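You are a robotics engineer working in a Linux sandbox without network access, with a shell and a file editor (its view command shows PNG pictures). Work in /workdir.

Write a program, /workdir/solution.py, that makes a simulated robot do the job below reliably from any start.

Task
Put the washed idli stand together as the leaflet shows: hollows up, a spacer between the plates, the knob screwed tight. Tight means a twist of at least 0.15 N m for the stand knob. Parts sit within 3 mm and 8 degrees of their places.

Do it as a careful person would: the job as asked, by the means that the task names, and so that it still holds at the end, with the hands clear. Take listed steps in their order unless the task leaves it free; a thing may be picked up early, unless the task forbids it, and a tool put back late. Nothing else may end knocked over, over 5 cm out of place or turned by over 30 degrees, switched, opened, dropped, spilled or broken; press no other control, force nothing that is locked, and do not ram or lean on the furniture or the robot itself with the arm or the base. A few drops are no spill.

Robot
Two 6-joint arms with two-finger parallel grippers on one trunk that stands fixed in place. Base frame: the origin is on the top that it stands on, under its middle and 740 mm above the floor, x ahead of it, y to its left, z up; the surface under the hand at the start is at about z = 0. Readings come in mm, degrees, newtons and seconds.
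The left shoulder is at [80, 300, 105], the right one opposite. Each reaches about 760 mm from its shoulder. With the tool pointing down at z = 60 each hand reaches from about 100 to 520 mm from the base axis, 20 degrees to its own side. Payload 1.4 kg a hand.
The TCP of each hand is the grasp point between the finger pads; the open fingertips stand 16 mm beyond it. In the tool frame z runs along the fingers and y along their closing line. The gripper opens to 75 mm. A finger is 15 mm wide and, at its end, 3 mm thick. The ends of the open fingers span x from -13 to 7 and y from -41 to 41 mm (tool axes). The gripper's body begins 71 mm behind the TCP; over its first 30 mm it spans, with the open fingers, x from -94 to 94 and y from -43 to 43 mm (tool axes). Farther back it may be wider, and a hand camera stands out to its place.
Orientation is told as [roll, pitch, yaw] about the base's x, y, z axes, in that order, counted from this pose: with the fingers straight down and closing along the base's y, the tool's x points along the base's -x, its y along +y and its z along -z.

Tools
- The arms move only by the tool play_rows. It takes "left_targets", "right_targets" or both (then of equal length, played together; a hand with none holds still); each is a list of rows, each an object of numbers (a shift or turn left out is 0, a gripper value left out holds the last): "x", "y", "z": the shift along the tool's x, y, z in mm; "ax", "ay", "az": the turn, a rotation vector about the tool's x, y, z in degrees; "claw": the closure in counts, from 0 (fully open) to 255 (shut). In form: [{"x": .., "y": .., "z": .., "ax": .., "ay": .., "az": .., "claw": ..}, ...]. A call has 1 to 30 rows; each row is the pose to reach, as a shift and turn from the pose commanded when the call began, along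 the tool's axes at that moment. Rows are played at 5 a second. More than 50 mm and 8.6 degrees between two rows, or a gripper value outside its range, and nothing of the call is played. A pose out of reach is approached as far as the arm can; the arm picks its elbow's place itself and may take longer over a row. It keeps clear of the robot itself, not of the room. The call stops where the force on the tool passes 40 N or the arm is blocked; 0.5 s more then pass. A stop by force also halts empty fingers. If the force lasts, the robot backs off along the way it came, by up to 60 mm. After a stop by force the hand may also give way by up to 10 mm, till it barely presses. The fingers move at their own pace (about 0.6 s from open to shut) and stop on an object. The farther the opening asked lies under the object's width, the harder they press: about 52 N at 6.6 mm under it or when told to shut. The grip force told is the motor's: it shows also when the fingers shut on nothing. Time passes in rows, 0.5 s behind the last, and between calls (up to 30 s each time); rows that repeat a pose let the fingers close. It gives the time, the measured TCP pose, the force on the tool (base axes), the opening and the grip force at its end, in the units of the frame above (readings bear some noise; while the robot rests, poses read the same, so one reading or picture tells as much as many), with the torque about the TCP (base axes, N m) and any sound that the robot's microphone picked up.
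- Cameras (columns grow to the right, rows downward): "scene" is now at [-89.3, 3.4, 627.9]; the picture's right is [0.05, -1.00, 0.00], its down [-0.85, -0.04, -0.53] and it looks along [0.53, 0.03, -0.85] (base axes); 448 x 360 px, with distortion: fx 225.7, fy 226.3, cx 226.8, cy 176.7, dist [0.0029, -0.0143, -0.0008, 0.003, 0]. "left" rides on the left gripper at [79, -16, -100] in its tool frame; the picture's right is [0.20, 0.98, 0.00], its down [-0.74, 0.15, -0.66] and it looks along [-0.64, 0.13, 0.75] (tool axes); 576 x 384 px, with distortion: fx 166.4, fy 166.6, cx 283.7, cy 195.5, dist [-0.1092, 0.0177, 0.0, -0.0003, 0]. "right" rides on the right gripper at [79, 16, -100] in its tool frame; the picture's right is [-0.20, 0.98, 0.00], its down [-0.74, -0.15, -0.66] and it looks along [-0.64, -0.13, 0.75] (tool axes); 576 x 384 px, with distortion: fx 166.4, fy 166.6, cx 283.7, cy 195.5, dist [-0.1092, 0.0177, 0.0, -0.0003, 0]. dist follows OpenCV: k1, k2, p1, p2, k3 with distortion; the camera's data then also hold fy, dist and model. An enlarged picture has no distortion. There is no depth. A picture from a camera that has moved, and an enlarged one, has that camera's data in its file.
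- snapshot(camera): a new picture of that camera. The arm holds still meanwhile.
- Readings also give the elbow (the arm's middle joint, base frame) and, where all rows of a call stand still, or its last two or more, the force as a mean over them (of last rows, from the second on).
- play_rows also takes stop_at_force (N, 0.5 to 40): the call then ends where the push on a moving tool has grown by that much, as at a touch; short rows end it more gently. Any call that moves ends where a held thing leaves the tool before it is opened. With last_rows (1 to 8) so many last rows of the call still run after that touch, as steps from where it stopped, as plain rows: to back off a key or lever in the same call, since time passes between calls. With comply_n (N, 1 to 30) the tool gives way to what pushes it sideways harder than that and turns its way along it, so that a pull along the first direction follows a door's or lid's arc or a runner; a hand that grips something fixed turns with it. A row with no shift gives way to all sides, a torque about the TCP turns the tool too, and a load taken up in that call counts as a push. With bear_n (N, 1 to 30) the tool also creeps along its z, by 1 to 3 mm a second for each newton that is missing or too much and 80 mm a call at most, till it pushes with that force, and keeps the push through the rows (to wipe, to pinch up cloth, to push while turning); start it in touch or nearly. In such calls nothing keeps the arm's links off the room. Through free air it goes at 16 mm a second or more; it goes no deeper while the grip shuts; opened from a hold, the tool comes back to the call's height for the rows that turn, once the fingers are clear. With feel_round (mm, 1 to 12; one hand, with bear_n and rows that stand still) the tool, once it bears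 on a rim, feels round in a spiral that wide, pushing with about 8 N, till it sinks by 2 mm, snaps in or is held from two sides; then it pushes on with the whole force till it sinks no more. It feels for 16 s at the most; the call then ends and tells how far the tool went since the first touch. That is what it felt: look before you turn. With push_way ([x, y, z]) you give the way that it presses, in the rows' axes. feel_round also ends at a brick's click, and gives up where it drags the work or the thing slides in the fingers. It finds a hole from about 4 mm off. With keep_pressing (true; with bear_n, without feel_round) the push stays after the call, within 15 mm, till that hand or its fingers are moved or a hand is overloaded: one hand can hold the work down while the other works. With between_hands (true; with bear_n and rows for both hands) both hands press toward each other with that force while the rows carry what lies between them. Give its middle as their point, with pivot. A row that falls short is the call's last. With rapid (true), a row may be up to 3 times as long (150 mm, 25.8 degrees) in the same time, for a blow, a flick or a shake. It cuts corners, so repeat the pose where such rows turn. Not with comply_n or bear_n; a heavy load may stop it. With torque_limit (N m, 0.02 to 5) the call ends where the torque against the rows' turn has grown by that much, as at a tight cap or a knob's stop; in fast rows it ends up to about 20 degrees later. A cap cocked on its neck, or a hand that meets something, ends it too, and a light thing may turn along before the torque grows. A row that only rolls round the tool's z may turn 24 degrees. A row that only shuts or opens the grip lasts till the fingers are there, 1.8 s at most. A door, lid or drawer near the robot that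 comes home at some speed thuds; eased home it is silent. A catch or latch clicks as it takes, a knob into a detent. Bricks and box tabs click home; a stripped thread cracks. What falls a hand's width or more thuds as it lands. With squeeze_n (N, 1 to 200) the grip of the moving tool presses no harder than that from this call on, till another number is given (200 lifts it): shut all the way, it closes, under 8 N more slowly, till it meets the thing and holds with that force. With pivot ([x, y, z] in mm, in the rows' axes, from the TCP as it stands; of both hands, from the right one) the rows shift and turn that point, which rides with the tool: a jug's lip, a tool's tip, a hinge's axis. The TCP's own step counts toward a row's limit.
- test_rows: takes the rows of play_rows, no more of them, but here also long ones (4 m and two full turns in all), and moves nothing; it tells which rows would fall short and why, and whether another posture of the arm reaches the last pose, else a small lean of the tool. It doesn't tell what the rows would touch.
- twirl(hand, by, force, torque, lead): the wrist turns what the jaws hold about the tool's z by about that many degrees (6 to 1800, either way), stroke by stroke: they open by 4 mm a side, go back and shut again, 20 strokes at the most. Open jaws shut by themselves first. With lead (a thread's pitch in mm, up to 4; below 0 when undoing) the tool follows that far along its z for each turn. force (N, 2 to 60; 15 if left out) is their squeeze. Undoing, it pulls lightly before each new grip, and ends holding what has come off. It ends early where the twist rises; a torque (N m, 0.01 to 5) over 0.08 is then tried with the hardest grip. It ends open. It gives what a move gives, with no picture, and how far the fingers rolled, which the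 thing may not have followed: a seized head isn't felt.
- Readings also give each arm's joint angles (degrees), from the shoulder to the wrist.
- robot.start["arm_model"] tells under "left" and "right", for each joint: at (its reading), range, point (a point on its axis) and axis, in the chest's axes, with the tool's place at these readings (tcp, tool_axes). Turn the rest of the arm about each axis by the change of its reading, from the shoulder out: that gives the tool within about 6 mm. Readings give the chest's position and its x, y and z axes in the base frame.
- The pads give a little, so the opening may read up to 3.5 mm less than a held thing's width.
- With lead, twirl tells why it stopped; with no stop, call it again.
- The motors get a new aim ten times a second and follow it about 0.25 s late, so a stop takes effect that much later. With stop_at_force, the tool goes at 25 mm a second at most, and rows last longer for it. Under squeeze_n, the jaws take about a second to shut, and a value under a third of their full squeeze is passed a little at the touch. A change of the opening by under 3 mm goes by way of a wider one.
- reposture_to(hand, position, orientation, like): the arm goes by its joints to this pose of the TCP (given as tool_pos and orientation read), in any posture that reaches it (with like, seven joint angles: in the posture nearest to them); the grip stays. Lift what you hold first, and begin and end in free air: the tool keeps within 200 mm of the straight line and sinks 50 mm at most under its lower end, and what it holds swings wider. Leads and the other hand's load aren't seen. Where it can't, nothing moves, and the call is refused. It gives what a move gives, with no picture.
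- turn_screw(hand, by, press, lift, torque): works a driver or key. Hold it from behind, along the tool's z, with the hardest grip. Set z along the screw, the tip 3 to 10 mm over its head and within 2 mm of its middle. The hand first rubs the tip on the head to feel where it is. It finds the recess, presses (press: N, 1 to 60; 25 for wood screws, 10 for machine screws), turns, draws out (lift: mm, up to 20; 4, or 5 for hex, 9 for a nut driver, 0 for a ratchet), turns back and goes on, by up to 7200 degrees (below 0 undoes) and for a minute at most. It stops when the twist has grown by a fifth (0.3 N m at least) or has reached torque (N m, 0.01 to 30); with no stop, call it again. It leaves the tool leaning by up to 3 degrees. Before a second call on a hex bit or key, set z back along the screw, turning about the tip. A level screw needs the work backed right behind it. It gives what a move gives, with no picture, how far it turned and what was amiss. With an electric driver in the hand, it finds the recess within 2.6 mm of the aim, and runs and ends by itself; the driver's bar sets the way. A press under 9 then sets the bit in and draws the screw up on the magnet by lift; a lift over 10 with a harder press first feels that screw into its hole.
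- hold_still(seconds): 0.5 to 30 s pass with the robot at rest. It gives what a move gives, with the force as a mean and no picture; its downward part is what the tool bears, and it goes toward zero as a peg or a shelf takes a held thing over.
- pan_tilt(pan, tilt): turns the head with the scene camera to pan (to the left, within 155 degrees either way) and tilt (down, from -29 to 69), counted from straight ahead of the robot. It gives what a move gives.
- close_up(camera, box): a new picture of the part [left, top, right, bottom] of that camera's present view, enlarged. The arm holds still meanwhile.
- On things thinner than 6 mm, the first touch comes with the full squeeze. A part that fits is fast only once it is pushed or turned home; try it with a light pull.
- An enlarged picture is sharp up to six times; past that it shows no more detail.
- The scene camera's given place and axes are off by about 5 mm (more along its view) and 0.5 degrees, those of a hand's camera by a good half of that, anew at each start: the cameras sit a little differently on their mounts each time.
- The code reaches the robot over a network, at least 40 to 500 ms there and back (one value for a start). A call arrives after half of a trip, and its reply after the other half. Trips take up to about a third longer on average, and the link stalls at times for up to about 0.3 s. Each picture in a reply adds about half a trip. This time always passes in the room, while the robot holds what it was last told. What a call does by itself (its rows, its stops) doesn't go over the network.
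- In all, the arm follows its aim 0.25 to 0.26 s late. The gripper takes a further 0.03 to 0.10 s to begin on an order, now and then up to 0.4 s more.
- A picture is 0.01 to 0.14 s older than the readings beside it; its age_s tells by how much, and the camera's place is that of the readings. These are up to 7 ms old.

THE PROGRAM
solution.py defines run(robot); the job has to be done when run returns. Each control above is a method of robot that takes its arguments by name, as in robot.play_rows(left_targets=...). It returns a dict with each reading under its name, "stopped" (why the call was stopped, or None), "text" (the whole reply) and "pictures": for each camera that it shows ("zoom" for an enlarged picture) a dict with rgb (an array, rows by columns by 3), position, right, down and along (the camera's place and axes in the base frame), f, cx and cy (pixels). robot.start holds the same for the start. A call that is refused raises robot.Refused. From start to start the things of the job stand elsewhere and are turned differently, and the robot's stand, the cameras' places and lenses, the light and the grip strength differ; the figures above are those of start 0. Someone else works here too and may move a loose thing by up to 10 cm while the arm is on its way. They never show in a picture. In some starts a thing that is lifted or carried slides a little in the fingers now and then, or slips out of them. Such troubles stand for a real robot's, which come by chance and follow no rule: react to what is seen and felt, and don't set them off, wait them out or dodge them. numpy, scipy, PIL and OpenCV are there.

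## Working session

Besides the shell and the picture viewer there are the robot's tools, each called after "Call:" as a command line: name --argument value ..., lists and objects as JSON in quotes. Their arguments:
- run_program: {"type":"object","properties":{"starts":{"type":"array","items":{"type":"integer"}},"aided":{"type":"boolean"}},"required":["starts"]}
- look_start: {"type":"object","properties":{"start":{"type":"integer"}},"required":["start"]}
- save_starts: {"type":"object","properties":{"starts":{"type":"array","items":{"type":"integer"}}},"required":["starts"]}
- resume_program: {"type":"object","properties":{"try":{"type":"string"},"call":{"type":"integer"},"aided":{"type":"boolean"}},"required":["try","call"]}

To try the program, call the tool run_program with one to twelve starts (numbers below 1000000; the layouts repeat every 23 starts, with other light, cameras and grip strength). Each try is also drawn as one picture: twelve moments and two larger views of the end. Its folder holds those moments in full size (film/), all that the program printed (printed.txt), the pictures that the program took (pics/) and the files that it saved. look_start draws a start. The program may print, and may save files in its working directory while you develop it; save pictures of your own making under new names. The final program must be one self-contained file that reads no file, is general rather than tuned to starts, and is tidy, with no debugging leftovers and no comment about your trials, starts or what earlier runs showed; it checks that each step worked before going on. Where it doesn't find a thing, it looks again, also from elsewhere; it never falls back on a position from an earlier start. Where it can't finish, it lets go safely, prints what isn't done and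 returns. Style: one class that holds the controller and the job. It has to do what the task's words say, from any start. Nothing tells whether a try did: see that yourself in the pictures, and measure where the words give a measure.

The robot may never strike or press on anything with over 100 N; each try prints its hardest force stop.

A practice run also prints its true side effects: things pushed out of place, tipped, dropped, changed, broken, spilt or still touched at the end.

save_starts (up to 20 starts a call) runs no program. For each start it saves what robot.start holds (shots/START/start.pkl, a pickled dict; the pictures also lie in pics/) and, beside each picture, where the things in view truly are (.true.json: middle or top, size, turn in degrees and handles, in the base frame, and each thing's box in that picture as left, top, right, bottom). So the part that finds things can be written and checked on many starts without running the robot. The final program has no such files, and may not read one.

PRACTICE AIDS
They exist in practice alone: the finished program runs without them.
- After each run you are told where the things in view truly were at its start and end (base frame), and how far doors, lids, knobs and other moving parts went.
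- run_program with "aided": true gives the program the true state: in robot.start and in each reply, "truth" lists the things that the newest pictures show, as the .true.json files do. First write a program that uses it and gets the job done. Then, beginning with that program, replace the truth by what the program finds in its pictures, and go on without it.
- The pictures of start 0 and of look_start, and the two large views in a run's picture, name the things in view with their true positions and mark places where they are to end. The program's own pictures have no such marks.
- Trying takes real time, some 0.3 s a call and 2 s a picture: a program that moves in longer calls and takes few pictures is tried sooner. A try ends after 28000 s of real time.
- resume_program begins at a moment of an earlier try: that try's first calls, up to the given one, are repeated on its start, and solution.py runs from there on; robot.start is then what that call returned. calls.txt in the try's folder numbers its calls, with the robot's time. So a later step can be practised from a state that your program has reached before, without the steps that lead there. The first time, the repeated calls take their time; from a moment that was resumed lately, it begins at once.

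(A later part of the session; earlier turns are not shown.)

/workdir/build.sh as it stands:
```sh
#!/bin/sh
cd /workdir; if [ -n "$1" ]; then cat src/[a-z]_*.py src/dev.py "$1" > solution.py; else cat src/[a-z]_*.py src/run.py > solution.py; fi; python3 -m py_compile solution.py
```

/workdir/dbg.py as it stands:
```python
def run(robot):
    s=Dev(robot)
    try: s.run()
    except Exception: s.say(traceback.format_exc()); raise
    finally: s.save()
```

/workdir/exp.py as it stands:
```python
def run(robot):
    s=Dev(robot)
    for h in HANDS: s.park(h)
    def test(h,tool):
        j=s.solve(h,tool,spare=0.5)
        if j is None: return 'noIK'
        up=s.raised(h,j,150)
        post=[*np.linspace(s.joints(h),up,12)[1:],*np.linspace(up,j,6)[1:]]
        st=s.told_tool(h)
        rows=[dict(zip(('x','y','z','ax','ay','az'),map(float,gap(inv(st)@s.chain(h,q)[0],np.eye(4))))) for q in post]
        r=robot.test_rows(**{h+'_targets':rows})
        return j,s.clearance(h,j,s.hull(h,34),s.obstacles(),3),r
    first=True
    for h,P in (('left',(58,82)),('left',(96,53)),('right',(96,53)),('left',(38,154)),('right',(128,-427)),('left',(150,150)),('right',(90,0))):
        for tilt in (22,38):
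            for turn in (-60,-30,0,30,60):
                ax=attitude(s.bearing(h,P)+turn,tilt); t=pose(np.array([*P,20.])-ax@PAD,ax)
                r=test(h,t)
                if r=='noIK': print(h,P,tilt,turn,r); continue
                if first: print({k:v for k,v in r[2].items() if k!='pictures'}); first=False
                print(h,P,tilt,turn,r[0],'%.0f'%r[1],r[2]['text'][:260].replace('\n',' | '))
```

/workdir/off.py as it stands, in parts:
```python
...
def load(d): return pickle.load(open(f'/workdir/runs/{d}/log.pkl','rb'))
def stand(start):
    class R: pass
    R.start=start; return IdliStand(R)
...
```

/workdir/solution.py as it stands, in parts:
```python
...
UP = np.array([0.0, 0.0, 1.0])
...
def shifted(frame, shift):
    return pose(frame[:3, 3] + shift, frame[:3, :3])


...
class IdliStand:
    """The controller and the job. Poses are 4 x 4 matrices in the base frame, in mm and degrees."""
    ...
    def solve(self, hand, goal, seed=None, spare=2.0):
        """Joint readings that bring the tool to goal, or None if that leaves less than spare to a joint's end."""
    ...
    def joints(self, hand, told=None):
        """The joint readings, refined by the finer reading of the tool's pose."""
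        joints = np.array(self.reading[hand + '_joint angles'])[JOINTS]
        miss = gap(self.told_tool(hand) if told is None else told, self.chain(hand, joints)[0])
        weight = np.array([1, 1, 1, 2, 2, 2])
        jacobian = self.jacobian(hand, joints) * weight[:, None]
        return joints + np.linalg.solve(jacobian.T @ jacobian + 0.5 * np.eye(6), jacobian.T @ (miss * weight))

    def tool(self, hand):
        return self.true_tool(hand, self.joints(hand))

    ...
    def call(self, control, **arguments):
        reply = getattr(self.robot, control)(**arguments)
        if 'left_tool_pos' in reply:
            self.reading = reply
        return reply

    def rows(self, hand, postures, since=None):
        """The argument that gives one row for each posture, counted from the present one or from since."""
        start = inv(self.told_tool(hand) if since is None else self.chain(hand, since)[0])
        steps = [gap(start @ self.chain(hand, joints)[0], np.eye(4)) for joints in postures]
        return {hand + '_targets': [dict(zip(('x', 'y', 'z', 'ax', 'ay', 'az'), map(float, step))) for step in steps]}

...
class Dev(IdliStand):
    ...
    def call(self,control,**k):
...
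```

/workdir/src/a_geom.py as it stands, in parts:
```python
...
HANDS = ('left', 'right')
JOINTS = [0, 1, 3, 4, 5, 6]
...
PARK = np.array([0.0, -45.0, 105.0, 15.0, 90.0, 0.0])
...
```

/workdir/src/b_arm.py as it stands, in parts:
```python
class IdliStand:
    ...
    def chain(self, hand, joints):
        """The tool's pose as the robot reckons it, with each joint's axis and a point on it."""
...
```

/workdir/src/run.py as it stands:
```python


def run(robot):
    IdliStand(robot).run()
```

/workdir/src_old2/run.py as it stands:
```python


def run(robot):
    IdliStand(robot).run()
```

```bash
cd /workdir && ls runs | tail -20; grep -H "= tighten" runs/020_*/notes.txt; grep -H "!!\|FAR\|STOP\|SND" runs/020_*/notes.txt | grep -v "torque" | cut -c1-200 | head -90; cat t5.py t22.py t27.py pan.py
```

```text
017_start32
017_start33
017_start34
018_start46
018_start47
018_start48
018_start54
019_start8
020_start55
020_start56
020_start57
020_start58
020_start59
020_start60
020_start61
020_start62
020_start63
020_start64
020_start65
020_start66
runs/020_start56/notes.txt:614 766s   = tighten 0.35
runs/020_start58/notes.txt:754 1055s   = tighten 0.36
runs/020_start59/notes.txt:663 976s   = tighten 0.32
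runs/020_start60/notes.txt:713 1011s   = tighten 0.32
runs/020_start61/notes.txt:646 859s   = tighten 0.34
runs/020_start62/notes.txt:655 887s   = tighten 0.32
runs/020_start63/notes.txt:952 1184s   = tighten 0.33
runs/020_start65/notes.txt:699 925s   = tighten 0.24
runs/020_start55/notes.txt:69 76s   STOP play_rows stopped in row 9 (right hand): the arm was blocked (forearm on something outside); the commanded pose is now the measured one
runs/020_start55/notes.txt:69 76s !! calibrate the right arm was stopped on its way: stopped in row 9 (right hand): the arm was blocked (forearm on something outside); the commanded pose is now the me
runs/020_start55/notes.txt:138 149s   STOP play_rows stopped in row 9 (right hand): the arm was blocked (forearm on something outside); the commanded pose is now the measured one
runs/020_start55/notes.txt:138 149s !! calibrate the right arm was stopped on its way: stopped in row 9 (right hand): the arm was blocked (forearm on something outside); the commanded pose is now the 
runs/020_start55/notes.txt:202 220s   STOP play_rows stopped in row 9 (right hand): the arm was blocked (forearm on something outside); the commanded pose is now the measured one
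runs/020_start55/notes.txt:202 220s !! calibrate the right arm was stopped on its way: stopped in row 9 (right hand): the arm was blocked (forearm on something outside); the commanded pose is now the 
runs/020_start55/notes.txt:266 293s   STOP play_rows stopped in row 9 (right hand): the arm was blocked (forearm on something outside); the commanded pose is now the measured one
runs/020_start55/notes.txt:266 293s !! calibrate the right arm was stopped on its way: stopped in row 9 (right hand): the arm was blocked (forearm on something outside); the commanded pose is now the 
runs/020_start55/notes.txt:331 364s   STOP play_rows stopped in row 9 (right hand): the arm was blocked (forearm on something outside); the commanded pose is now the measured one
runs/020_start55/notes.txt:331 364s !! calibrate the right arm was stopped on its way: stopped in row 9 (right hand): the arm was blocked (forearm on something outside); the commanded pose is now the 
runs/020_start55/notes.txt:394 438s   STOP play_rows stopped in row 9 (right hand): the arm was blocked (forearm on something outside); the commanded pose is now the measured one
runs/020_start55/notes.txt:394 438s !! calibrate the right arm was stopped on its way: stopped in row 9 (right hand): the arm was blocked (forearm on something outside); the commanded pose is now the 
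runs/020_start55/notes.txt:457 511s   STOP play_rows stopped in row 9 (right hand): the arm was blocked (forearm on something outside); the commanded pose is now the measured one
runs/020_start55/notes.txt:457 511s !! calibrate the right arm was stopped on its way: stopped in row 9 (right hand): the arm was blocked (forearm on something outside); the commanded pose is now the 
runs/020_start55/notes.txt:520 583s   STOP play_rows stopped in row 9 (right hand): the arm was blocked (forearm on something outside); the commanded pose is now the measured one
runs/020_start55/notes.txt:520 583s !! calibrate the right arm was stopped on its way: stopped in row 9 (right hand): the arm was blocked (forearm on something outside); the commanded pose is now the 
runs/020_start56/notes.txt:84 100s   FAR play_rows
runs/020_start57/notes.txt:62 56s   FAR play_rows
runs/020_start57/notes.txt:64 58s   FAR play_rows
runs/020_start57/notes.txt:70 61s   FAR play_rows
runs/020_start57/notes.txt:71 62s   FAR play_rows
runs/020_start57/notes.txt:99 79s   FAR play_rows
runs/020_start57/notes.txt:102 80s   FAR play_rows
runs/020_start57/notes.txt:105 81s   FAR play_rows
runs/020_start57/notes.txt:108 82s   FAR play_rows
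runs/020_start57/notes.txt:113 85s   FAR play_rows
runs/020_start57/notes.txt:116 86s   FAR play_rows
runs/020_start57/notes.txt:118 88s   FAR play_rows
runs/020_start57/notes.txt:122 90s   FAR play_rows
runs/020_start57/notes.txt:123 91s   FAR play_rows
runs/020_start57/notes.txt:149 107s   FAR play_rows
runs/020_start57/notes.txt:152 108s   FAR play_rows
runs/020_start57/notes.txt:154 110s   FAR play_rows
runs/020_start57/notes.txt:156 111s   FAR play_rows
runs/020_start57/notes.txt:160 113s   FAR play_rows
runs/020_start57/notes.txt:163 115s   FAR play_rows
runs/020_start57/notes.txt:165 116s   FAR play_rows
runs/020_start57/notes.txt:169 118s   FAR play_rows
runs/020_start57/notes.txt:170 119s   FAR play_rows
runs/020_start57/notes.txt:198 134s   FAR play_rows
runs/020_start57/notes.txt:201 135s   FAR play_rows
runs/020_start57/notes.txt:204 136s   FAR play_rows
runs/020_start57/notes.txt:207 137s   FAR play_rows
runs/020_start57/notes.txt:212 140s   FAR play_rows
runs/020_start57/notes.txt:215 141s   FAR play_rows
runs/020_start57/notes.txt:217 142s   FAR play_rows
runs/020_start57/notes.txt:221 144s   FAR play_rows
runs/020_start57/notes.txt:222 145s   FAR play_rows
runs/020_start57/notes.txt:249 162s   FAR play_rows
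runs/020_start57/notes.txt:251 163s   FAR play_rows
runs/020_start57/notes.txt:253 164s   FAR play_rows
runs/020_start57/notes.txt:256 165s   FAR play_rows
runs/020_start57/notes.txt:260 168s   FAR play_rows
runs/020_start57/notes.txt:262 170s   FAR play_rows
runs/020_start57/notes.txt:264 171s   FAR play_rows
runs/020_start57/notes.txt:268 173s   FAR play_rows
runs/020_start57/notes.txt:269 174s   FAR play_rows
runs/020_start57/notes.txt:296 190s   FAR play_rows
runs/020_start57/notes.txt:298 191s   FAR play_rows
runs/020_start57/notes.txt:300 192s   FAR play_rows
runs/020_start57/notes.txt:302 193s   FAR play_rows
runs/020_start57/notes.txt:306 196s   FAR play_rows
runs/020_start57/notes.txt:308 197s   FAR play_rows
runs/020_start57/notes.txt:310 198s   FAR play_rows
runs/020_start57/notes.txt:314 200s   FAR play_rows
runs/020_start57/notes.txt:315 201s   FAR play_rows
runs/020_start57/notes.txt:316 202s   FAR play_rows
runs/020_start57/notes.txt:343 217s   FAR play_rows
runs/020_start57/notes.txt:345 218s   FAR play_rows
runs/020_start57/notes.txt:347 219s   FAR play_rows
runs/020_start57/notes.txt:349 220s   FAR play_rows
runs/020_start57/notes.txt:353 223s   FAR play_rows
runs/020_start57/notes.txt:355 224s   FAR play_rows
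runs/020_start57/notes.txt:357 225s   FAR play_rows
runs/020_start57/notes.txt:361 227s   FAR play_rows
runs/020_start57/notes.txt:362 228s   FAR play_rows
runs/020_start57/notes.txt:389 243s   FAR play_rows
runs/020_start57/notes.txt:391 244s   FAR play_rows
runs/020_start57/notes.txt:393 246s   FAR play_rows
runs/020_start57/notes.txt:395 247s   FAR play_rows
runs/020_start57/notes.txt:399 249s   FAR play_rows
runs/020_start57/notes.txt:401 250s   FAR play_rows
runs/020_start57/notes.txt:403 251s   FAR play_rows
runs/020_start57/notes.txt:407 254s   FAR play_rows
runs/020_start57/notes.txt:408 255s   FAR play_rows
runs/020_start58/notes.txt:200 273s   STOP play_rows stopped in row 9 (left hand): the held thing left the tool; the commanded pose is now the measured one
runs/020_start58/notes.txt:200 273s !! approach the left arm was stopped on its way: stopped in row 9 (left hand): the held thing left the tool; the commanded pose is now the measured one
runs/020_start58/notes.txt:452 593s !! pick the knob is not between the fingers
runs/020_start58/notes.txt:479 623s !! pick the knob is no longer where it was
runs/020_start58/notes.txt:511 657s !! pick the knob is not between the fingers
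from pan import *
def draw(s,p,kind,F,size=None):
    im=p['rgb'].copy(); pts,n,sh=s.outline(p,kind,F); P=project(p,apply(F,pts)); c=project(p,F[:3,3]); sc=s.scale(p,F); r=(size or {'foot':75,'spacer':24,'knob':34}[kind])*sc; k=100/r
    im=cv2.warpAffine(im,np.array([[k,0,100-k*c[0]],[0,k,100-k*c[1]]]),(200,200),flags=cv2.INTER_CUBIC)
    for q in (P-c)*k+100: cv2.circle(im,(int(q[0]*16),int(q[1]*16)),10,(255,0,0),-1,cv2.LINE_AA,4)
    return im
def grid(ims,labs,n=9,out='v/m.png'):
    M=np.zeros((200*((len(ims)+n-1)//n),200*n,3),np.uint8)
    for k,im in enumerate(ims):
        cv2.putText(im,str(labs[k]),(2,12),0,0.4,(255,255,0),1); M[200*(k//n):200*(k//n+1),200*(k%n):200*(k%n+1)]=im
    cv2.imwrite(out,M[...,::-1])
if __name__=='__main__':
  for n,v,L in panos():
    if n>27: break
    s=stand(L['start']); T=L['error']['T']; t0=time.time()
    pl=s.find_plates(v,pose([300,0,17.7]),800); print(n,'plates',len(pl),'%.1fs'%(time.time()-t0))
    for kind,z in (('foot',0),('knob',23.5),('spacer',14)):
        t0=time.time(); c=[]
        for x in range(10,600,48):
            for y in range(-720,740,48): c.append(s.match(v,kind,pose([x,y,z]),24))
        c.sort(key=lambda e:-e[1]); out=[]
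        for F,sc in c:
            if all(apart(F[:3,3],G[:3,3])>15 for G,_ in out): out.append((F,sc))
            if len(out)>=(6 if kind=='spacer' else 3): break
        tr=[t['centre'] for t in T if kind in t['name']]
        print('  ',kind,'%.1fs'%(time.time()-t0),[('%.2f'%sc,'T' if min(apart(F[:3,3],t) for t in tr)<15 else (int(F[0,3]),int(F[1,3]))) for F,sc in out])
from off import *
L=load(sys.argv[1]); h=sys.argv[2]
for a in sys.argv[3:]:
  lo,hi=map(int,a.split('-'))
  for n,c,k,r in L['calls']:
    if lo<=n<=hi and 'time' in r and h+'_opening' in r: print(n,c,k,r['time'],r[h+'_tool_pos'],r[h+'_orientation'],'op',r[h+'_opening'],'g',r[h+'_grasp_force'],'F',r[h+'_ft_force'],'T',r[h+'_torque'],r['stopped'] or '')
from off import *
L=load(sys.argv[1]); h=sys.argv[2]; s=stand(L['start']); lo,hi=map(int,sys.argv[3:5])
for n,c,k,r in L['calls']:
    if lo<=n<=hi and c=='play_rows': print(n,r['time'],r[h+'_tool_pos'],r[h+'_orientation'],np.array(r[h+'_joint angles'])[JOINTS],'el',r[h+'_elbow'],'F',r[h+'_ft_force'],(r['stopped'] or '')[:60])
from off import *
def panos():
    for r in sorted(glob.glob('runs/017_*')):
        L=load(r[5:]); yield int(r.split('start')[1]),prep(L['error']['pano']),L
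    import mos
    for r in sorted(glob.glob('runs/016_*')):
        L=load(r[5:]); yield int(r.split('start')[1]),mos.mosaic([prep(e['pic']) for e in L['log'] if e['tag']=='tile'],(-60,-760),(640,760)),L
if __name__=='__main__':
    ims=[v['rgb'] for n,v,L in panos() if n in (25,31)]
    cv2.imwrite('v/m.png',np.vstack(ims)[...,::-1]); print('ok')
```

```bash
cd /workdir && tail -22 runs/020_start65/notes.txt | cut -c1-200; echo; tail -20 runs/020_start62/notes.txt | cut -c1-200; ls runs/020_start65; python3 t27.py 020_start57 left 40 72 | cut -c1-220;  python3 t27.py 020_start56 left 75 90 | cut -c1-220; python3 t27.py 020_start56 right 75 90 | cut -c1-220
```

```text
652 850s     knob slack 1.6 turned 0.1 [396.8 -58.2  -0.2] F [-3.0, -0.1, -3.4] T [-0.01, -0.01, -0.02] op 46.5
658 861s     knob slack 1.6 turned 0.0 [396.3 -57.   -0.1] F [0.3, 0.2, -0.3] T [-0.07, 0.04, 0.04] op 32.7
661 867s     knob slack 1.2 turned 0.1 [396.9 -58.1   0. ] F [0.9, 0.1, 1.2] T [-0.01, 0.0, -0.01] op 46.5
665 875s     knob slack 1.2 turned 0.1 [396.2 -57.2  -0.1] F [-2.8, -3.3, 0.1] T [0.05, 0.0, 0.06] op 32.8
668 881s     knob slack 0.7 turned 0.0 [396.1 -57.5  -0.1] F [-4.6, -2.2, -3.3] T [0.03, -0.05, -0.05] op 46.8
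671 890s     knob slack 0.7 turned 0.1 [396.3 -57.1  -0.1] F [-2.1, -4.1, -0.1] T [0.12, -0.06, 0.04] op 32.7
674 895s     knob slack 0.3 turned 0.1 [397.1 -58.3  -0.1] F [-3.7, -0.9, -2.3] T [0.01, -0.03, -0.04] op 46.8
677 904s   STOP play_rows stopped in row 9 (right hand): the torque grew by the amount asked; the commanded pose is now the measured one
678 904s     knob slack 0.3 turned 0.8 [396.  -57.3  -0. ] F [-0.1, 0.0, -0.1] T [0.04, 0.09, -0.06] op 32.6
678 904s tighten right 30 63.67 7.67 15
681 907s     knob slack 0.1 turned 0.1 [396.9 -58.2  -0.3] F [-1.8, -0.7, -0.7] T [0.0, -0.03, -0.02] op 46.6
687 914s     knob slack 0.1 turned 0.1 [394.  -58.1  -2.7] F [0.7, 0.1, 16.6] T [0.01, -0.07, 0.04] op 32.0
689 916s     knob slack 0.1 turned 0.1 [394.2 -58.   -2.7] F [1.4, -0.4, 15.6] T [-0.01, 0.0, 0.13] op 32.0
691 917s     knob slack 0.1 turned 0.1 [394.3 -58.   -2.8] F [0.5, -0.1, 15.3] T [0.0, -0.06, 0.16] op 32.0
693 919s     knob slack 0.1 turned 0.1 [394.  -57.7  -2.8] F [1.7, -0.8, 16.8] T [0.0, 0.13, 0.4] op 32.0
695 920s     knob slack 0.1 turned 0.5 [394.  -57.9  -3. ] F [-2.2, -1.9, 14.1] T [0.07, -0.12, 0.28] op 32.0
697 922s     knob slack 0.1 turned 3.2 [394.3 -56.4  -2.8] F [0.6, -0.5, 14.5] T [0.04, -0.1, 0.3] op 32.4
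699 925s   = tighten 0.24
701 930s knob_slack
702 930s     see plate scene  [394.3 -56.4 110.9] -> [ 2.6 -0.1  2.5  0.5 -0.4 -0.7] 
703 930s     see knob scene  [396.9 -56.5 136.7] -> [-3.5  0.1 -0.1  0.   0.   0. ] q0.91
703 930s   = knob_slack 0.20

612 815s     knob slack 0.5 turned 0.1 [176.7  38.4   0.3] F [1.7, -2.6, 2.4] T [0.04, 0.04, -0.05] op 46.5
618 826s     knob slack 0.5 turned 0.1 [178.   39.1  -0. ] F [-2.9, 1.4, -0.3] T [-0.18, -0.19, 0.01] op 32.8
621 831s     knob slack 0.0 turned 0.2 [176.8  38.3   0. ] F [-0.7, 2.9, -1.7] T [-0.01, 0.02, -0.07] op 46.8
625 842s     knob slack 0.0 turned 0.9 [178.2  39.9  -0. ] F [-1.3, 2.4, 0.2] T [-0.16, -0.15, 0.04] op 32.8
628 847s     knob slack 0.0 turned 0.2 [177.3  39.3   0.2] F [-0.5, 2.0, -1.3] T [-0.01, -0.01, 0.01] op 46.5
632 856s     knob slack 0.0 turned 0.0 [178.   39.8  -0.2] F [-1.3, 2.1, -0.2] T [0.01, -0.01, 0.0] op 32.8
635 862s     knob slack 0.0 turned 0.1 [177.1  39.3  -0.1] F [-0.1, 1.3, 0.4] T [0.02, 0.03, -0.02] op 46.4
638 870s   STOP play_rows stopped in row 10 (left hand): the torque grew by the amount asked; the commanded pose is now the measured one
639 870s     knob slack 0.0 turned 0.8 [177.9  39.9   0. ] F [-0.9, -0.1, 0.2] T [0.06, -0.17, -0.05] op 32.9
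639 870s tighten left 22 -38.18 -94.18 15
642 873s     knob slack 0.0 turned 0.1 [177.1  39.4   0.2] F [0.6, -1.8, 0.6] T [0.06, -0.01, -0.04] op 46.7
647 879s     knob slack 0.0 turned 0.2 [177.4  40.7  -1.4] F [0.4, -0.6, 13.7] T [-0.2, 0.06, 0.06] op 32.2
649 881s     knob slack 0.0 turned 0.1 [177.6  40.8  -1.4] F [-0.2, 0.3, 13.6] T [-0.21, 0.15, 0.1] op 32.2
651 882s     knob slack 0.0 turned 0.0 [177.8  41.1  -1.7] F [-0.8, -0.3, 12.6] T [-0.15, 0.07, 0.15] op 32.2
653 884s     knob slack 0.0 turned 0.1 [177.9  41.   -1.4] F [-0.3, -1.1, 12.8] T [-0.07, 0.0, 0.27] op 32.2
655 887s   = tighten 0.32
657 893s knob_slack
658 893s     see plate scene  [177.9  41.  112.3] -> [-0.5 -1.8  0.7 -0.5  0.1 -0.7] 
659 893s     see knob scene  [177.3  39.3 136.3] -> [-3.2  0.2 -0.   0.   0.   0. ] q0.71
659 893s   = knob_slack -1.84
calls.txt
film
film.png
log.pkl
notes.txt
pics
printed.txt
solution.py
41 35.2 [308.0, 133.9, 113.9] [-0.4, -3.8, -36.9] [33.9 11.9 93.4 70.9 89.4 -2.9] el [120.4, 257.8, 362.3] F [-1.3, 1.5, -2.1] 
44 38.6 [275.0, 151.1, 112.0] [0.8, -11.6, 37.4] [ 32.9  -2.  108.2  70.6 101.2  70. ] el [71.2, 291.3, 372.1] F [-0.3, 1.5, -1.4] 
47 40.8 [409.1, 269.0, 112.1] [-15.6, -20.7, 52.2] [  3.    0.5 108.8  45.9  97.3  50.8] el [78.4, 297.9, 371.2] F [-0.8, -0.4, 0.0] 
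50 43.7 [413.7, 261.3, 108.6] [-0.5, -34.5, -8.0] [  5.6  -2.9 115.2  33.3  88.2  -2. ] el [67.8, 299.0, 369.1] F [2.8, 0.2, 0.8] 
53 45.9 [457.7, 231.9, 115.1] [12.2, -5.8, -18.9] [ 15.   34.   62.6  76.7 101.7  -4. ] el [221.1, 257.3, 326.5] F [-2.8, 0.6, -0.7] 
56 49.0 [439.1, 245.3, 114.7] [8.9, -19.4, -78.7] [  7.6  13.8  91.2  59.8  74.9 -67.6] el [142.2, 286.0, 360.4] F [4.1, -2.4, 0.7] 
59 54.5 [236.2, -285.6, 124.0] [0.6, -44.1, -75.3] [73.1 53.4 35.4 47.1 89.1 -1.6] el [126.5, 79.3, 259.9] F [-2.2, 6.7, -2.4] 
62 55.9 [236.4, -287.0, 147.1] [0.9, -46.1, -75.4] [73.2 53.4 31.2 49.3 89.2 -1.6] el [126.5, 79.3, 259.9] F [-1.2, 2.6, -1.5] 
64 58.2 [236.9, -287.8, 152.5] [1.0, -46.8, -75.5] [73.2 53.3 30.5 49.4 89.3 -1.6] el [126.1, 78.6, 264.0] F [0.3, -2.3, 0.1] 
69 60.2 [237.1, -287.4, 152.3] [1.0, -46.7, -75.5] [73.1 53.2 30.6 49.4 89.3 -1.6] el [126.1, 78.6, 264.0] F [0.3, -1.0, 0.7] 
70 61.0 [237.1, -287.4, 152.3] [1.0, -46.7, -75.5] [73.1 53.2 30.6 49.4 89.3 -1.6] el [126.1, 78.6, 264.0] F [-0.8, -1.2, 0.4] 
71 61.8 [237.1, -287.4, 152.3] [1.0, -46.7, -75.5] [73.1 53.2 30.6 49.4 89.3 -1.6] el [126.1, 78.6, 264.0] F [0.5, 0.0, 0.5] 
75 88.7 [320.8, 298.1, 481.9] [-178.9, -75.4, 178.9] [  1.1 -45.1 105.7  14.8  91.1   0. ] el [-109.0, 303.0, 289.9] F [0.6, 0.1, 0.3] 
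78 91.2 [320.8, 298.0, 482.0] [-178.9, -75.4, 178.9] [  1.1 -45.1 105.7  14.8  91.1   0. ] el [-109.0, 303.0, 289.9] F [-0.1, 0.2, -0.1] 
81 94.4 [320.7, 298.1, 482.1] [-178.9, -75.4, 178.9] [  1.1 -45.1 105.7  14.8  91.1   0. ] el [-109.0, 303.0, 289.9] F [0.1, -0.5, 0.2] 
84 100.2 [320.6, 298.5, 482.2] [-178.9, -75.3, 179.0] [  1.  -45.1 105.7  14.8  91.1   0. ] el [-109.0, 303.0, 289.9] F [0.8, -1.2, -0.3] 
87 105.9 [320.6, 298.6, 482.3] [-179.0, -75.3, 179.1] [  1.  -45.1 105.7  14.8  91.1   0. ] el [-109.0, 303.0, 289.9] F [1.3, 0.8, -0.1] 
89 111.5 [320.5, 298.4, 482.5] [-179.0, -75.3, 179.1] [  1.  -45.1 105.7  14.7  91.1   0. ] el [-109.0, 303.0, 289.9] F [-0.5, -0.6, 0.0] 
75 88.7 [380.1, -324.2, 111.3] [0.4, -34.7, -1.7] [ -5.1 -10.9 121.6  34.7  87.7  -2.8] el [29.0, -298.6, 364.1] F [1.0, 0.2, -0.4] 
78 91.2 [423.4, -350.9, 111.0] [11.2, -5.8, -12.0] [-13.   25.6  76.3  72.5  78.7  -1. ] el [189.4, -329.9, 343.0] F [-4.5, 0.9, -1.5] 
81 94.4 [377.8, -316.1, 110.7] [9.5, -18.9, -71.6] [ -2.8  -0.8 108.6  56.1 103.8  65.3] el [76.7, -304.2, 370.8] F [-0.7, -0.1, -1.1] 
84 100.2 [270.7, 274.8, 169.6] [-1.1, -48.3, 71.9] [69.9 52.  29.8 49.9 89.6 -1.4] el [136.6, -86.0, 268.3] F [1.1, 1.2, 0.3] 
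87 105.9 [269.6, -253.2, 107.5] [14.5, -25.1, 58.8] [  0.2  -8.9 117.2  71.7  61.3 -61.9] el [37.2, -300.3, 363.8] F [3.1, 0.9, 0.1] 
89 111.5 [320.6, -302.0, 480.9] [179.6, -76.0, -179.4] [ -2.  -44.9 105.2  15.7  87.9   0.6] el [-106.3, -294.9, 291.8] F [0.6, 0.5, 0.7] 
```

```bash
cd /workdir && sed -n 58,72p runs/020_start57/calls.txt | cut -c1-400; python3 - <<'E'
from off import *
for d in sorted(glob.glob('runs/020_*')):
    L=load(d[5:])
    for h in HANDS:
        J=np.array([np.array(r[h+'_joint angles'])[JOINTS] for n,c,k,r in L['calls'] if h+'_joint angles' in r])
        print(d[-2:],h,J.min(0),J.max(0))
s=stand(L['start']); print(s.links['left']['range'].T); print(s.links['left']['point'], s.links['left']['at'])
for h in HANDS: print(s.chain(h,PARK)[2], s.chain(h,PARK)[0][:3,3])
E
```

```text
58 54.5 s play_rows
59 54.6 s close_up
60 54.7 s test_rows
61 55.9 s play_rows
62 56.0 s close_up
63 58.2 s play_rows
64 58.3 s close_up
65 58.4 s close_up
66 58.5 s close_up
67 58.8 s close_up
68 60.2 s play_rows
69 61.0 s play_rows
70 61.8 s play_rows
71 61.9 s close_up
72 62.0 s close_up
55 left [-52.3 -45.2  40.   14.9  65.7 -72.9] [ 67.5  46.7 127.5  78.2 118.5  70. ]
55 right [  0.  -44.8  73.4  15.1  89.5  -0.6] [ 48.1  26.6 133.3  81.7 111.5  69.3]
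56 left [-37.9 -45.4  33.2  14.7  63.5 -71.7] [ 69.5  56.2 139.4  82.  119.   68.9]
56 right [-28.2 -45.   29.8  14.5  61.3 -71.4] [ 69.9  52.  149.5  81.6 103.8  67.2]
57 left [  0.5 -45.1  27.4  14.9  65.7 -72. ] [ 73.6  55.9 127.2  76.7 101.7  70. ]
57 right [  0.4 -45.4  73.1  15.3  89.7  -0.2] [  0.7  26.7 105.3  82.1  90.6   0.4]
58 left [-18.  -45.2  48.7  15.   63.9 -71.6] [ 71.9  47.8 151.4  77.5 118.7  69.2]
58 right [-40.9 -45.3  50.3  14.7  61.3 -71.5] [ 65.3  45.6 139.9  83.5 108.9  67.6]
59 left [-12.2 -44.9  38.4  14.8  64.4 -71.7] [ 72.5  46.9 131.6  75.7 119.3  68.9]
59 right [-60.5 -45.5  48.6  14.9  60.6 -72.1] [ 64.7  45.2 134.9  82.4 108.2  68.6]
60 left [-73.1 -45.6  44.5  15.1  67.2 -71.5] [ 67.4  48.8 143.2  78.4 118.4  68.3]
60 right [-19.4 -45.3  58.5  15.1  62.1 -72. ] [ 73.4  40.2 151.   81.8 105.4  68.7]
61 left [-19.6 -45.2  48.1  15.3  65.  -71.9] [ 68.9  48.2 149.1  79.  118.7  69.8]
61 right [-89.7 -45.4  36.6  14.6  61.1 -71.4] [ 63.   52.4 146.4  81.6 108.5  69.5]
62 left [-34.2 -45.   58.9  15.   68.2 -71.3] [ 70.8  39.8 137.6  79.8 118.8  67.8]
62 right [-28.8 -45.3  53.9  14.9  61.8 -71.7] [ 75.9  42.4 137.8  80.8 104.2  67.6]
63 left [-108.7  -46.5   51.2    2.5   70.2  -71.2] [ 76.3  46.2 147.1  75.3 119.   68.7]
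63 right [-110.6  -45.    26.4   15.1   61.4  -71.8] [ 75.8  56.6 145.3  82.1 127.6  67.3]
64 left [-92.3 -45.4  47.7  14.7  64.1 -71.4] [ 71.4  46.9 135.9  83.5 119.1  69.4]
64 right [-100.6  -45.9   30.3   14.7   61.   -71.7] [ 74.4  57.8 139.1  83.5 113.7  69.6]
65 left [-31.4 -45.3  39.4   9.5  64.4 -72.5] [ 68.9  53.1 150.8  82.4 118.8  69.3]
65 right [-66.3 -45.   41.1  14.9  61.4 -72. ] [ 64.7  50.3 145.8  81.9 117.2  69. ]
66 left [-131.1  -45.4   50.6   14.3   64.1  -71.4] [ 73.9  40.8 135.   81.7 118.8  68.8]
66 right [-108.5  -45.7   33.4   14.6   61.   -72.1] [ 76.7  45.  153.9  80.9 108.3  68.5]
[[-148.  -88.    2.  -88.    2. -118.]
 [ 173.  118.  175.   88.  178.  118.]]
[[ 60.1 299.9  64. ]
 [ 80.1 299.7 104.9]
 [193.5 299.  343.4]
 [445.7 297.5 345.1]
 [484.2 297.2 270.6]
 [444.2 297.4 235.8]] [ 0.36 25.43 77.93 77.4  89.83  0.51]
[[  60.1   299.9    64.  ]
 [  80.1   299.83  104.9 ]
 [-106.64  299.84  291.64]
 [  75.56  299.93  466.03]
 [ 136.8   299.87  523.32]
 [ 181.16  299.92  494.28]] [319.07 299.91 485.72]
[[  60.1  -300.1    64.  ]
 [  80.1  -300.04  104.9 ]
 [-106.65 -300.07  291.62]
 [  75.5  -300.13  466.08]
 [ 136.76 -300.09  523.41]
 [ 181.1  -300.11  494.4 ]] [ 319.07 -300.1   485.83]
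```

```bash
cd /workdir && cat mkres.py; cat > exp9.py <<'E'
def run(robot):
    s=IdliStand(robot); h='left'; j=s.joints(h); print(j)
    def t(name,P):
        try: print(name,'|',s.call('test_rows',**s.rows(h,list(P)))['text'][:700],flush=True)
        except robot.Refused as e: print(name,'REFUSED',e)
    T=s.tool(h); P=[j]
    for z in range(5,65,5):
        q=s.solve(h,shifted(T,z*UP),P[-1],-20)
        if q is None: break
        P.append(q)
    print(np.round(np.array(P)[:,2],1)); t('up',P[1:])
    t('park',np.linspace(j,PARK,25)[1:])
    for j1 in (0,40,60):
        for j2 in (53,30):
            a=np.array([j1,j2,50,49,89,0.]); b=a.copy(); b[2]=12
            t('j1 %d j2 %d: rows 11.. j3=48,46..'%(j1,j2),[*np.linspace(j,a,11)[1:],*np.linspace(a,b,20)[1:]])
    print(s.call('play_rows',**s.rows(h,P[1:]+P[::-1]))['text'])
E
cat src/[a-z]_*.py exp9.py > solution.py; sed -n 1,5p runs/020_start57/calls.txt
```

```text
from off import *
import base64,zlib
L=load(sys.argv[1]); st={k:v for k,v in L['start'].items()}
st['pictures']={k:dict(v,rgb=np.zeros_like(v['rgb'])) for k,v in st['pictures'].items()}
blob=base64.b64encode(zlib.compress(pickle.dumps((st,L['error'])))).decode()
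open('exp_res.py','w').write(f'''import base64,zlib
def restore(cls,robot):
    st,err=pickle.loads(zlib.decompress(base64.b64decode("{blob}")))
    now=robot.start; robot.start=st; s=cls(robot); s.reading=now; s.error=err
    for k,v in err['state'].items(): setattr(s,k,v)
    return s
'''+open(sys.argv[2]).read())
1 4.0 s play_rows
2 8.0 s play_rows
3 8.0 s close_up
4 8.2 s close_up
5 8.3 s close_up
```

Call:
resume_program --try "020_start57" --call 58

```text
start 57: the program crashed; ended at 55 s after 0 calls; force stops 0; side effects: none; picture: runs/021_start57/film.png
truly, at the start (base frame, mm): idli stand foot middle [260.0, -126.0, 65.0], turned -127.0 degrees; idli plate middle [283.0, 130.0, 16.0], turned -91.0 degrees; spacer sleeve middle [214.0, 255.0, 16.0], turned -167.0 degrees; idli plate middle [239.0, -353.0, 16.0], turned -74.0 degrees; spacer sleeve middle [284.0, -658.0, 12.0], turned 31.0 degrees; idli plate middle [446.0, 237.0, 16.0], turned -51.0 degrees; spacer sleeve middle [262.0, 237.0, 16.0], turned -38.0 degrees; idli plate middle [391.0, -474.0, 16.0], turned -34.0 degrees; stand knob middle [425.0, -331.0, 24.0], turned -94.0 degrees; green tray middle [365.0, 183.0, 6.0], turned -91.0 degrees; light green tray middle [315.0, -413.0, 6.0], turned -94.0 degrees; leaflet middle [635.0, -200.0, 133.0], turned -86.0 degrees
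truly, at the end (base frame, mm): idli stand foot middle [260.0, -126.0, 65.0], turned -127.0 degrees; idli plate middle [283.0, 130.0, 16.0], turned -91.0 degrees; idli plate middle [239.0, -353.0, 16.0], turned -74.0 degrees; spacer sleeve middle [284.0, -658.0, 12.0], turned 31.0 degrees; idli plate middle [446.0, 237.0, 16.0], turned -51.0 degrees; spacer sleeve middle [262.0, 237.0, 16.0], turned -38.0 degrees; idli plate middle [391.0, -474.0, 16.0], turned -34.0 degrees; light green tray middle [315.0, -413.0, 6.0], turned -94.0 degrees; leaflet middle [635.0, -200.0, 133.0], turned -86.0 degrees
Traceback (most recent call last):
  File "solution.py", line 1584, in run
    s=IdliStand(robot); h='left'; j=s.joints(h); print(j)
  File "solution.py", line 199, in __init__
    self.mount = {hand: inv(self.told_tool(hand)) @ camera_frame(self.lens[hand]) for hand in HANDS}
                                                                 ~~~~~~~~~^^^^^^
KeyError: 'left'
```

```bash
cd /workdir && cat > mkres.py <<'E'
"""mkres.py RUN exp.py [state_call] -> exp_res.py with restore(cls, robot)"""
from off import *
import base64,zlib
L=load(sys.argv[1]); st={k:v for k,v in L['start'].items()}
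st['pictures']={k:dict(v,rgb=np.zeros_like(v['rgb'])) for k,v in st['pictures'].items()}
state=L['states'][int(sys.argv[3])] if len(sys.argv)>3 else {}
print('states',list(L['states']))
blob=base64.b64encode(zlib.compress(pickle.dumps((st,state)))).decode()
open('exp_res.py','w').write(f'''import base64,zlib,pickle
def restore(cls,robot):
    st,state=pickle.loads(zlib.decompress(base64.b64decode("{blob}")))
    now=robot.start; robot.start=st; s=cls(robot); s.reading=now
    for k,v in state.items(): setattr(s,k,v)
    return s
'''+open(sys.argv[2]).read())
E
sed -i 's/s=IdliStand(robot); h/s=restore(IdliStand,robot); h/' exp9.py; python3 mkres.py 020_start57 exp9.py; cat src/[a-z]_*.py exp_res.py > solution.py
```

```text
states []
```

Call:
resume_program --try "020_start57" --call 58

```text
start 57: the program ran to its end; ended at 57 s after 9 calls; force stops 0; side effects: none; picture: runs/022_start57/film.png
truly, at the start (base frame, mm): idli stand foot middle [260.0, -126.0, 65.0], turned -127.0 degrees; idli plate middle [283.0, 130.0, 16.0], turned -91.0 degrees; spacer sleeve middle [214.0, 255.0, 16.0], turned -167.0 degrees; idli plate middle [239.0, -353.0, 16.0], turned -74.0 degrees; spacer sleeve middle [284.0, -658.0, 12.0], turned 31.0 degrees; idli plate middle [446.0, 237.0, 16.0], turned -51.0 degrees; spacer sleeve middle [262.0, 237.0, 16.0], turned -38.0 degrees; idli plate middle [391.0, -474.0, 16.0], turned -34.0 degrees; stand knob middle [425.0, -331.0, 24.0], turned -94.0 degrees; green tray middle [365.0, 183.0, 6.0], turned -91.0 degrees; light green tray middle [315.0, -413.0, 6.0], turned -94.0 degrees; leaflet middle [635.0, -200.0, 133.0], turned -86.0 degrees
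truly, at the end (base frame, mm): idli stand foot middle [260.0, -126.0, 65.0], turned -127.0 degrees; idli plate middle [283.0, 130.0, 16.0], turned -91.0 degrees; spacer sleeve middle [214.0, 255.0, 16.0], turned -167.0 degrees; idli plate middle [239.0, -353.0, 16.0], turned -74.0 degrees; spacer sleeve middle [284.0, -658.0, 12.0], turned 31.0 degrees; idli plate middle [446.0, 237.0, 16.0], turned -51.0 degrees; spacer sleeve middle [262.0, 237.0, 16.0], turned -38.0 degrees; idli plate middle [391.0, -474.0, 16.0], turned -34.0 degrees; light green tray middle [315.0, -413.0, 6.0], turned -94.0 degrees; leaflet middle [635.0, -200.0, 133.0], turned -86.0 degrees
[73.12156107 53.41165311 35.43269351 47.0800094  89.08343231 -1.56395101]
[35.4 32.7 29.4 25.1 17.1]
up | every row is in reach
park | every row is in reach
j1 0 j2 53: rows 11.. j3=48,46.. | every row is in reach
j1 0 j2 30: rows 11.. j3=48,46.. | every row is in reach
j1 40 j2 53: rows 11.. j3=48,46.. | every row is in reach
j1 40 j2 30: rows 11.. j3=48,46.. | every row is in reach
j1 60 j2 53: rows 11.. j3=48,46.. | every row is in reach
j1 60 j2 30: rows 11.. j3=48,46.. | every row is in reach
time: 57.3
left_tool_pos: [233.6, -285.7, 110.6]
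left_orientation: [0.7, -42.8, -75.5]
left_ft_force: [2.9, -8.8, 1.8]
left_torque: [0.05, 0.03, -0.07]
left_opening: 15.4
left_grasp_force: 0.0
left_joint angles: [73.4, 54.4, 0.0, 35.9, 46.9, 89.3, -1.5]
left_elbow: [125.1, 75.9, 257.7]
right_tool_pos: [317.6, -298.7, 484.0]
right_orientation: [179.9, -75.2, -179.8]
right_ft_force: [0.3, -1.0, -0.6]
right_torque: [-0.02, 0.0, 0.01]
right_opening: 75.1
right_grasp_force: 0.1
right_joint angles: [0.7, -45.4, 0.0, 105.3, 15.3, 90.6, -0.1]
right_elbow: [-107.9, -302.7, 289.4]
left joints allow a turn about the tool's z of: [110.0, -120.0]
chest position: [0.1, -0.0, 105.0]
chest axes: [[1.0, 0.0, 0.0], [0.0, 1.0, 0.0], [0.0, 0.0, 1.0]]
head pan, tilt: [-13.0, 54.6]
```

```bash
cd /workdir && cat > exp10.py <<'E'
class X(IdliStand):
    def play(self,hand,postures,since=None,**o):
        j=self.joints(hand); rows=self.rows(hand,postures[:30]); 
        pre=self.call('test_rows',**rows)['text']
        r=super().play(hand,postures,since,**o)
        if 'out of reach' in self.reading['text'] or 'every row' not in pre:
            print('FROM',j); print(np.array(postures)); print(pre); print(self.reading['text'][:900]); print({k:v for k,v in self.reading.items() if 'reach' in k}); print([self.chain(hand,q)[0][:3,3] for q in postures[:8]]); raise KeyError
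        return r
def run(robot):
    try: X(robot).run()
    except KeyError: pass
E
./build.sh exp10.py
```

```text
(no output)
```

Call:
run_program --starts '[57,56]'

```text
start 57: the program ran to its end; ended at 54 s after 73 calls; force stops 0; side effects: none; picture: runs/023_start57/film.png
truly, at the start (base frame, mm): idli stand foot middle [260.0, -126.0, 65.0], turned -127.0 degrees; idli plate middle [283.0, 130.0, 16.0], turned -91.0 degrees; spacer sleeve middle [214.0, 255.0, 16.0], turned -167.0 degrees; idli plate middle [239.0, -353.0, 16.0], turned -74.0 degrees; spacer sleeve middle [284.0, -658.0, 12.0], turned 31.0 degrees; idli plate middle [446.0, 237.0, 16.0], turned -51.0 degrees; spacer sleeve middle [262.0, 237.0, 16.0], turned -38.0 degrees; idli plate middle [391.0, -474.0, 16.0], turned -34.0 degrees; stand knob middle [425.0, -331.0, 24.0], turned -94.0 degrees; green tray middle [365.0, 183.0, 6.0], turned -91.0 degrees; light green tray middle [315.0, -413.0, 6.0], turned -94.0 degrees; leaflet middle [635.0, -200.0, 133.0], turned -86.0 degrees
truly, at the end (base frame, mm): idli stand foot middle [260.0, -126.0, 65.0], turned -127.0 degrees; idli plate middle [283.0, 130.0, 16.0], turned -91.0 degrees; idli plate middle [239.0, -353.0, 16.0], turned -74.0 degrees; spacer sleeve middle [284.0, -658.0, 12.0], turned 31.0 degrees; idli plate middle [446.0, 237.0, 16.0], turned -51.0 degrees; spacer sleeve middle [262.0, 237.0, 16.0], turned -38.0 degrees; idli plate middle [391.0, -474.0, 16.0], turned -34.0 degrees; light green tray middle [315.0, -413.0, 6.0], turned -94.0 degrees; leaflet middle [635.0, -200.0, 133.0], turned -86.0 degrees
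FROM [73.4 53.2 35.5 47.4 89.  -1.6]
[[ 73.4  52.3  34.8  47.6  89.   -1.6]
 [ 73.4  50.6  33.2  47.9  89.   -1.6]
 [ 73.4  48.4  31.3  48.4  89.   -1.6]
 [ 71.7  44.2  36.1  50.8  91.4   2.6]
 [ 70.   40.   41.   53.2  93.8   6.7]
 [ 68.3  35.8  45.9  55.7  96.3  11. ]
 [ 66.6  31.5  50.9  58.2  98.8  15.2]
 [ 64.8  27.2  55.9  60.7 101.3  19.5]
 [ 63.1  22.9  60.8  63.2 103.8  23.7]
 [ 61.4  18.7  65.7  65.6 106.3  27.9]
 [ 59.7  14.5  70.6  68.1 108.7  32.1]
 [ 58.   10.3  75.5  70.5 111.2  36.3]
 [ 56.3   6.1  80.3  72.9 113.6  40.5]
 [ 54.6   1.9  85.2  75.4 116.1  44.7]
 [ 52.9  -2.4  90.1  77.8 118.5  48.9]
 [ 51.6  -4.6  95.3  78.  120.   51.6]
 [ 51.2  -2.6 101.   73.2 119.3  51.3]
 [ 50.9  -1.  105.5  69.5 118.8  51. ]
 [ 50.8  -0.2 107.7  67.6 118.5  50.9]]
left hand would fall short: row 2, 3, 4 (row 2: the arm would meet the other arm; short by 3.0 mm and 0.0 degrees; another posture of the arm reaches the last pose)
time: 54.1
left_tool_pos: [233.4, -285.8, 152.8]
left_orientation: [0.8, -46.9, -75.8]
left_ft_force: [1.3, -5.9, 1.6]
left_torque: [0.05, 0.01, 0.04]
left_opening: 15.6
left_grasp_force: 0.1
left_joint angles: [73.4, 51.3, 0.0, 34.1, 47.7, 89.1, -1.7]
left_elbow: [123.6, 83.7, 270.7]
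left hand out of reach, approached as far as the arm can: row 2 (row 2: the arm would meet the other arm; short by 4.0 mm and 0.0 degrees)
right_tool_pos: [317.2, -300.2, 484.3]
right_orientation: [-179.7, -75.1, 179.6]
right_ft_force: [0.2, 0.2, 0.3]
right_torque: [-0.01, -0.01, 0.01]
right_opening: 75.1
right_grasp_force: 0.1
right_joint angles: [0.0, -45.5, 0.0, 105.4, 15.2, 90.0, -0.1]
right_elbow: [-109.9, -299.1, 288.7]
left joints allow a turn about the tool's z of: [110.0, -120.0]
chest position: [0.1, -0.0, 105.0]
chest axes: [[1.0, 0.0, 0.0], [0.0, 1.0, 0.0], [0.0, 0.0, 1.0]]
head pan, tilt: [-13.
{'left hand out of reach, approached as far as the arm can': 'row 2 (row 2: the arm would meet the other arm; short by 4.0 mm and 0.0 degrees)'}
[array([ 232.8, -285.6,  138.6]), array([ 233. , -286.1,  165.9]), array([ 232.6, -284.9,  200. ]), array([ 246.4, -257.4,  202.8]), array([ 258.5, -228.1,  205.4]), array([ 268.6, -197.2,  207.6]), array([ 276.7, -164.8,  209.5]), array([ 282.8, -131.4,  210.8])]

start 56: the program ran to its end; ended at 1771 s after 1666 calls; force stops 0; side effects: none; picture: runs/023_start56/film.png
truly, at the start (base frame, mm): idli stand foot middle [385.0, 74.0, 65.0], turned 160.0 degrees; idli plate middle [268.0, 315.0, 16.0], turned -93.0 degrees; spacer sleeve middle [293.0, 490.0, 16.0], turned -74.0 degrees; idli plate middle [238.0, -231.0, 16.0], turned -62.0 degrees; spacer sleeve middle [247.0, -414.0, 16.0], turned 27.0 degrees; idli plate middle [519.0, 420.0, 15.0], turned 42.0 degrees; spacer sleeve middle [516.0, 120.0, 12.0], turned -75.0 degrees; idli plate middle [413.0, -316.0, 16.0], turned -22.0 degrees; stand knob middle [415.0, -169.0, 24.0], turned -82.0 degrees; green tray middle [351.0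, 365.0, 6.0], turned -93.0 degrees; light green tray middle [325.0, -273.0, 6.0], turned -82.0 degrees; leaflet middle [645.0, 50.0, 133.0], turned -90.0 degrees
truly, at the end (base frame, mm): idli stand foot middle [414.0, 139.0, 65.0], turned 160.0 degrees; idli plate middle [414.0, 139.0, 31.0], turned -120.0 degrees; spacer sleeve middle [413.0, 139.0, 45.0], turned -132.0 degrees; idli plate middle [413.0, 139.0, 85.0], turned -30.0 degrees; idli plate middle [414.0, 140.0, 58.0], turned 15.0 degrees; spacer sleeve middle [516.0, 120.0, 12.0], turned -75.0 degrees; idli plate middle [413.0, -316.0, 16.0], turned -22.0 degrees; stand knob middle [415.0, -169.0, 24.0], turned -82.0 degrees
Trying again: the left arm could not be calibrated.
Trying again: the stand is not where it was.
Trying again: the spacer slipped out of the fingers.
Trying again: no spacer is found within reach.
Trying again: no spacer is found within reach.
Trying again: no spacer is found within reach.
Trying again: no spacer is found within reach.
Trying again: no spacer is found within reach.
Trying again: no spacer is found within reach.
Trying again: no spacer is found within reach.
Not done: no spacer is found within reach. Still to go on the stand: spacer, plate, knob. The knob is not known to be tight.
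```

```bash
cd /workdir
./build.sh dbg.py; grep -n "!!\|search\|peer\|inspect\|  = \[" runs/020_start64/notes.txt | cut -c1-260 | head -40; grep -h "  = \[" runs/020_*/notes.txt | sed 's/.*} //' | sort | uniq | cut -c1-150 | awk 'NR%3==0' | head -20
```

```text
7:27 8s   = [312.7 131.4   0.1] {'plate': '([ 247.5 -181.1   17.7]/0 [287.3 320.9  17.8]/0 [ 420.2 -270.4   17.7]/0 [451.8 424.6  17.6]/0)', 'spacer': '([464.2  83.1  12. ]/0 [ 232.5 -487.8   12. ]/0 [387.7 574.6  12. ]/0)', 'knob': '([ 426.3 -123.6   23.4]/0)
12:96 113s search
13:96 113s   = [312.7 131.4   0.1] {'plate': '([ 247.5 -181.1   17.7]/0 [287.3 320.9  17.8]/0 [ 420.2 -270.4   17.7]/0 [451.8 424.6  17.6]/0)', 'spacer': '([464.2  83.1  12. ]/0 [ 232.5 -487.8   12. ]/0 [387.7 574.6  12. ]/0)', 'knob': '([ 426.3 -123.6   23.4]
37:148 166s !! pick the spacer is no longer where it was
43:173 173s   = [312.8 131.4   0.4] {'plate': '([ 247.6 -181.1   17.6]/0 [451.8 424.5  17.6]/0 [ 420.2 -270.4   17.8]/0)', 'spacer': '([ 232.5 -487.7   12. ]/0 [387.7 574.6  12. ]/0)', 'knob': '([ 426.3 -123.6   23.4]/0)'} ['[ 204. -544.    0.]/0', '[204.  646
46:182 205s search
47:182 205s inspect spacer [ 421.  -326.9    9. ]/90
48:182 205s peer [ 421.  -326.9    9. ] 200
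49:184 239s   = peer right
50:185 239s inspect spacer [ 483.1 -301.     9. ]/90
51:185 239s peer [ 483.1 -301.     9. ] 200
52:187 242s   = peer right
53:188 242s inspect spacer [ 399.1 -267.1    9. ]/90
54:188 242s peer [ 399.1 -267.1    9. ] 200
55:190 244s   = peer right
56:191 244s peer [ 117.4 -416.6    0. ] 260
57:191 244s peer [118.  416.5   0. ] 260
58:191 244s peer [436.6 171.3   0. ] 260
59:194 252s   = peer left
60:198 252s inspect spacer [365.4 144.5   9. ]/90
61:198 252s peer [365.4 144.5   9. ] 200
62:200 258s   = peer left
63:201 258s inspect spacer [357.8  66.1   9. ]/90
64:201 258s peer [357.8  66.1   9. ] 200
65:203 261s   = peer left
66:204 261s inspect spacer [349.5  86.7  34.1]/90
67:204 261s peer [349.5  86.7  34.1] 200
68:206 263s   = peer left
69:207 263s peer [  60. -480.    0.] 260
70:210 273s   = peer right
71:214 273s peer [ 260. -560.    0.] 260
72:214 273s peer [ 460. -420.    0.] 260
73:216 283s   = peer right
74:220 283s inspect spacer [ 486.9 -289.1    9. ]/90
75:220 283s peer [ 486.9 -289.1    9. ] 200
76:222 289s   = peer right
77:223 289s inspect spacer [ 597.1 -483.2    9. ]/90
78:223 289s peer [ 597.1 -483.2    9. ] 200
79:223 289s inspect spacer [ 437.3 -262.8    9. ]/90
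80:223 289s peer [ 437.3 -262.8    9. ] 200
['[ 196. -544.    0.]/0', '[196. 646.   0.]/0', '[556.9  39.1   0. ]/35']
['[ 200. -544.    0.]/0', '[196. 646.   0.]/0', '[556.9  39.1   0. ]/35']
['[ 204. -544.    0.]/0', '[204. 646.   0.]/0', '[556.9  39.1   0. ]/35']
['[ 232.  -647.2    0. ]/0', '[196.  542.4   0. ]/0', '[546. -52.   0.]/35']
['[ 244. -641.    0.]/0', '[236.  549.9   0. ]/0', '[511.5 -64.    0. ]/35']
['[ 260.  -491.5    0. ]/0', '[248.  699.7   0. ]/0', '[496.5 104.    0. ]/35']
['[ 264.  -491.5    0. ]/0', '[252.  699.3   0. ]/0', '[496.5 104.    0. ]/35']
['[ 264. -647.    0.]/0', '[220.  542.7   0. ]/0', '[547.5 -52.    0. ]/35']
['[ 300.2 -438.6    0. ]/0', '[444.  751.4   0. ]/0', '[537.7  74.8   0. ]/35']
['[ 306.  -692.7    0. ]/0', '[252.  497.4   0. ]/0', '[ 547.2 -105.6    0. ]/35']
['[ 312.  -545.4    0. ]/0', '[268.  644.5   0. ]/0', '[543.  48.   0.]/35']
['[ 312.  -584.5    0. ]/0', '[296. 604.   0.]/0', '[504.1  -3.6   0. ]/35']
['[ 326.4 -645.9    0. ]/0', '[260.  542.9   0. ]/0', '[ 534.4 -334.1    0. ]/35']
['[ 392.  -739.6    0. ]/0', '[200. 451.   0.]/0', '[528.1 121.6   0. ]/35']
```

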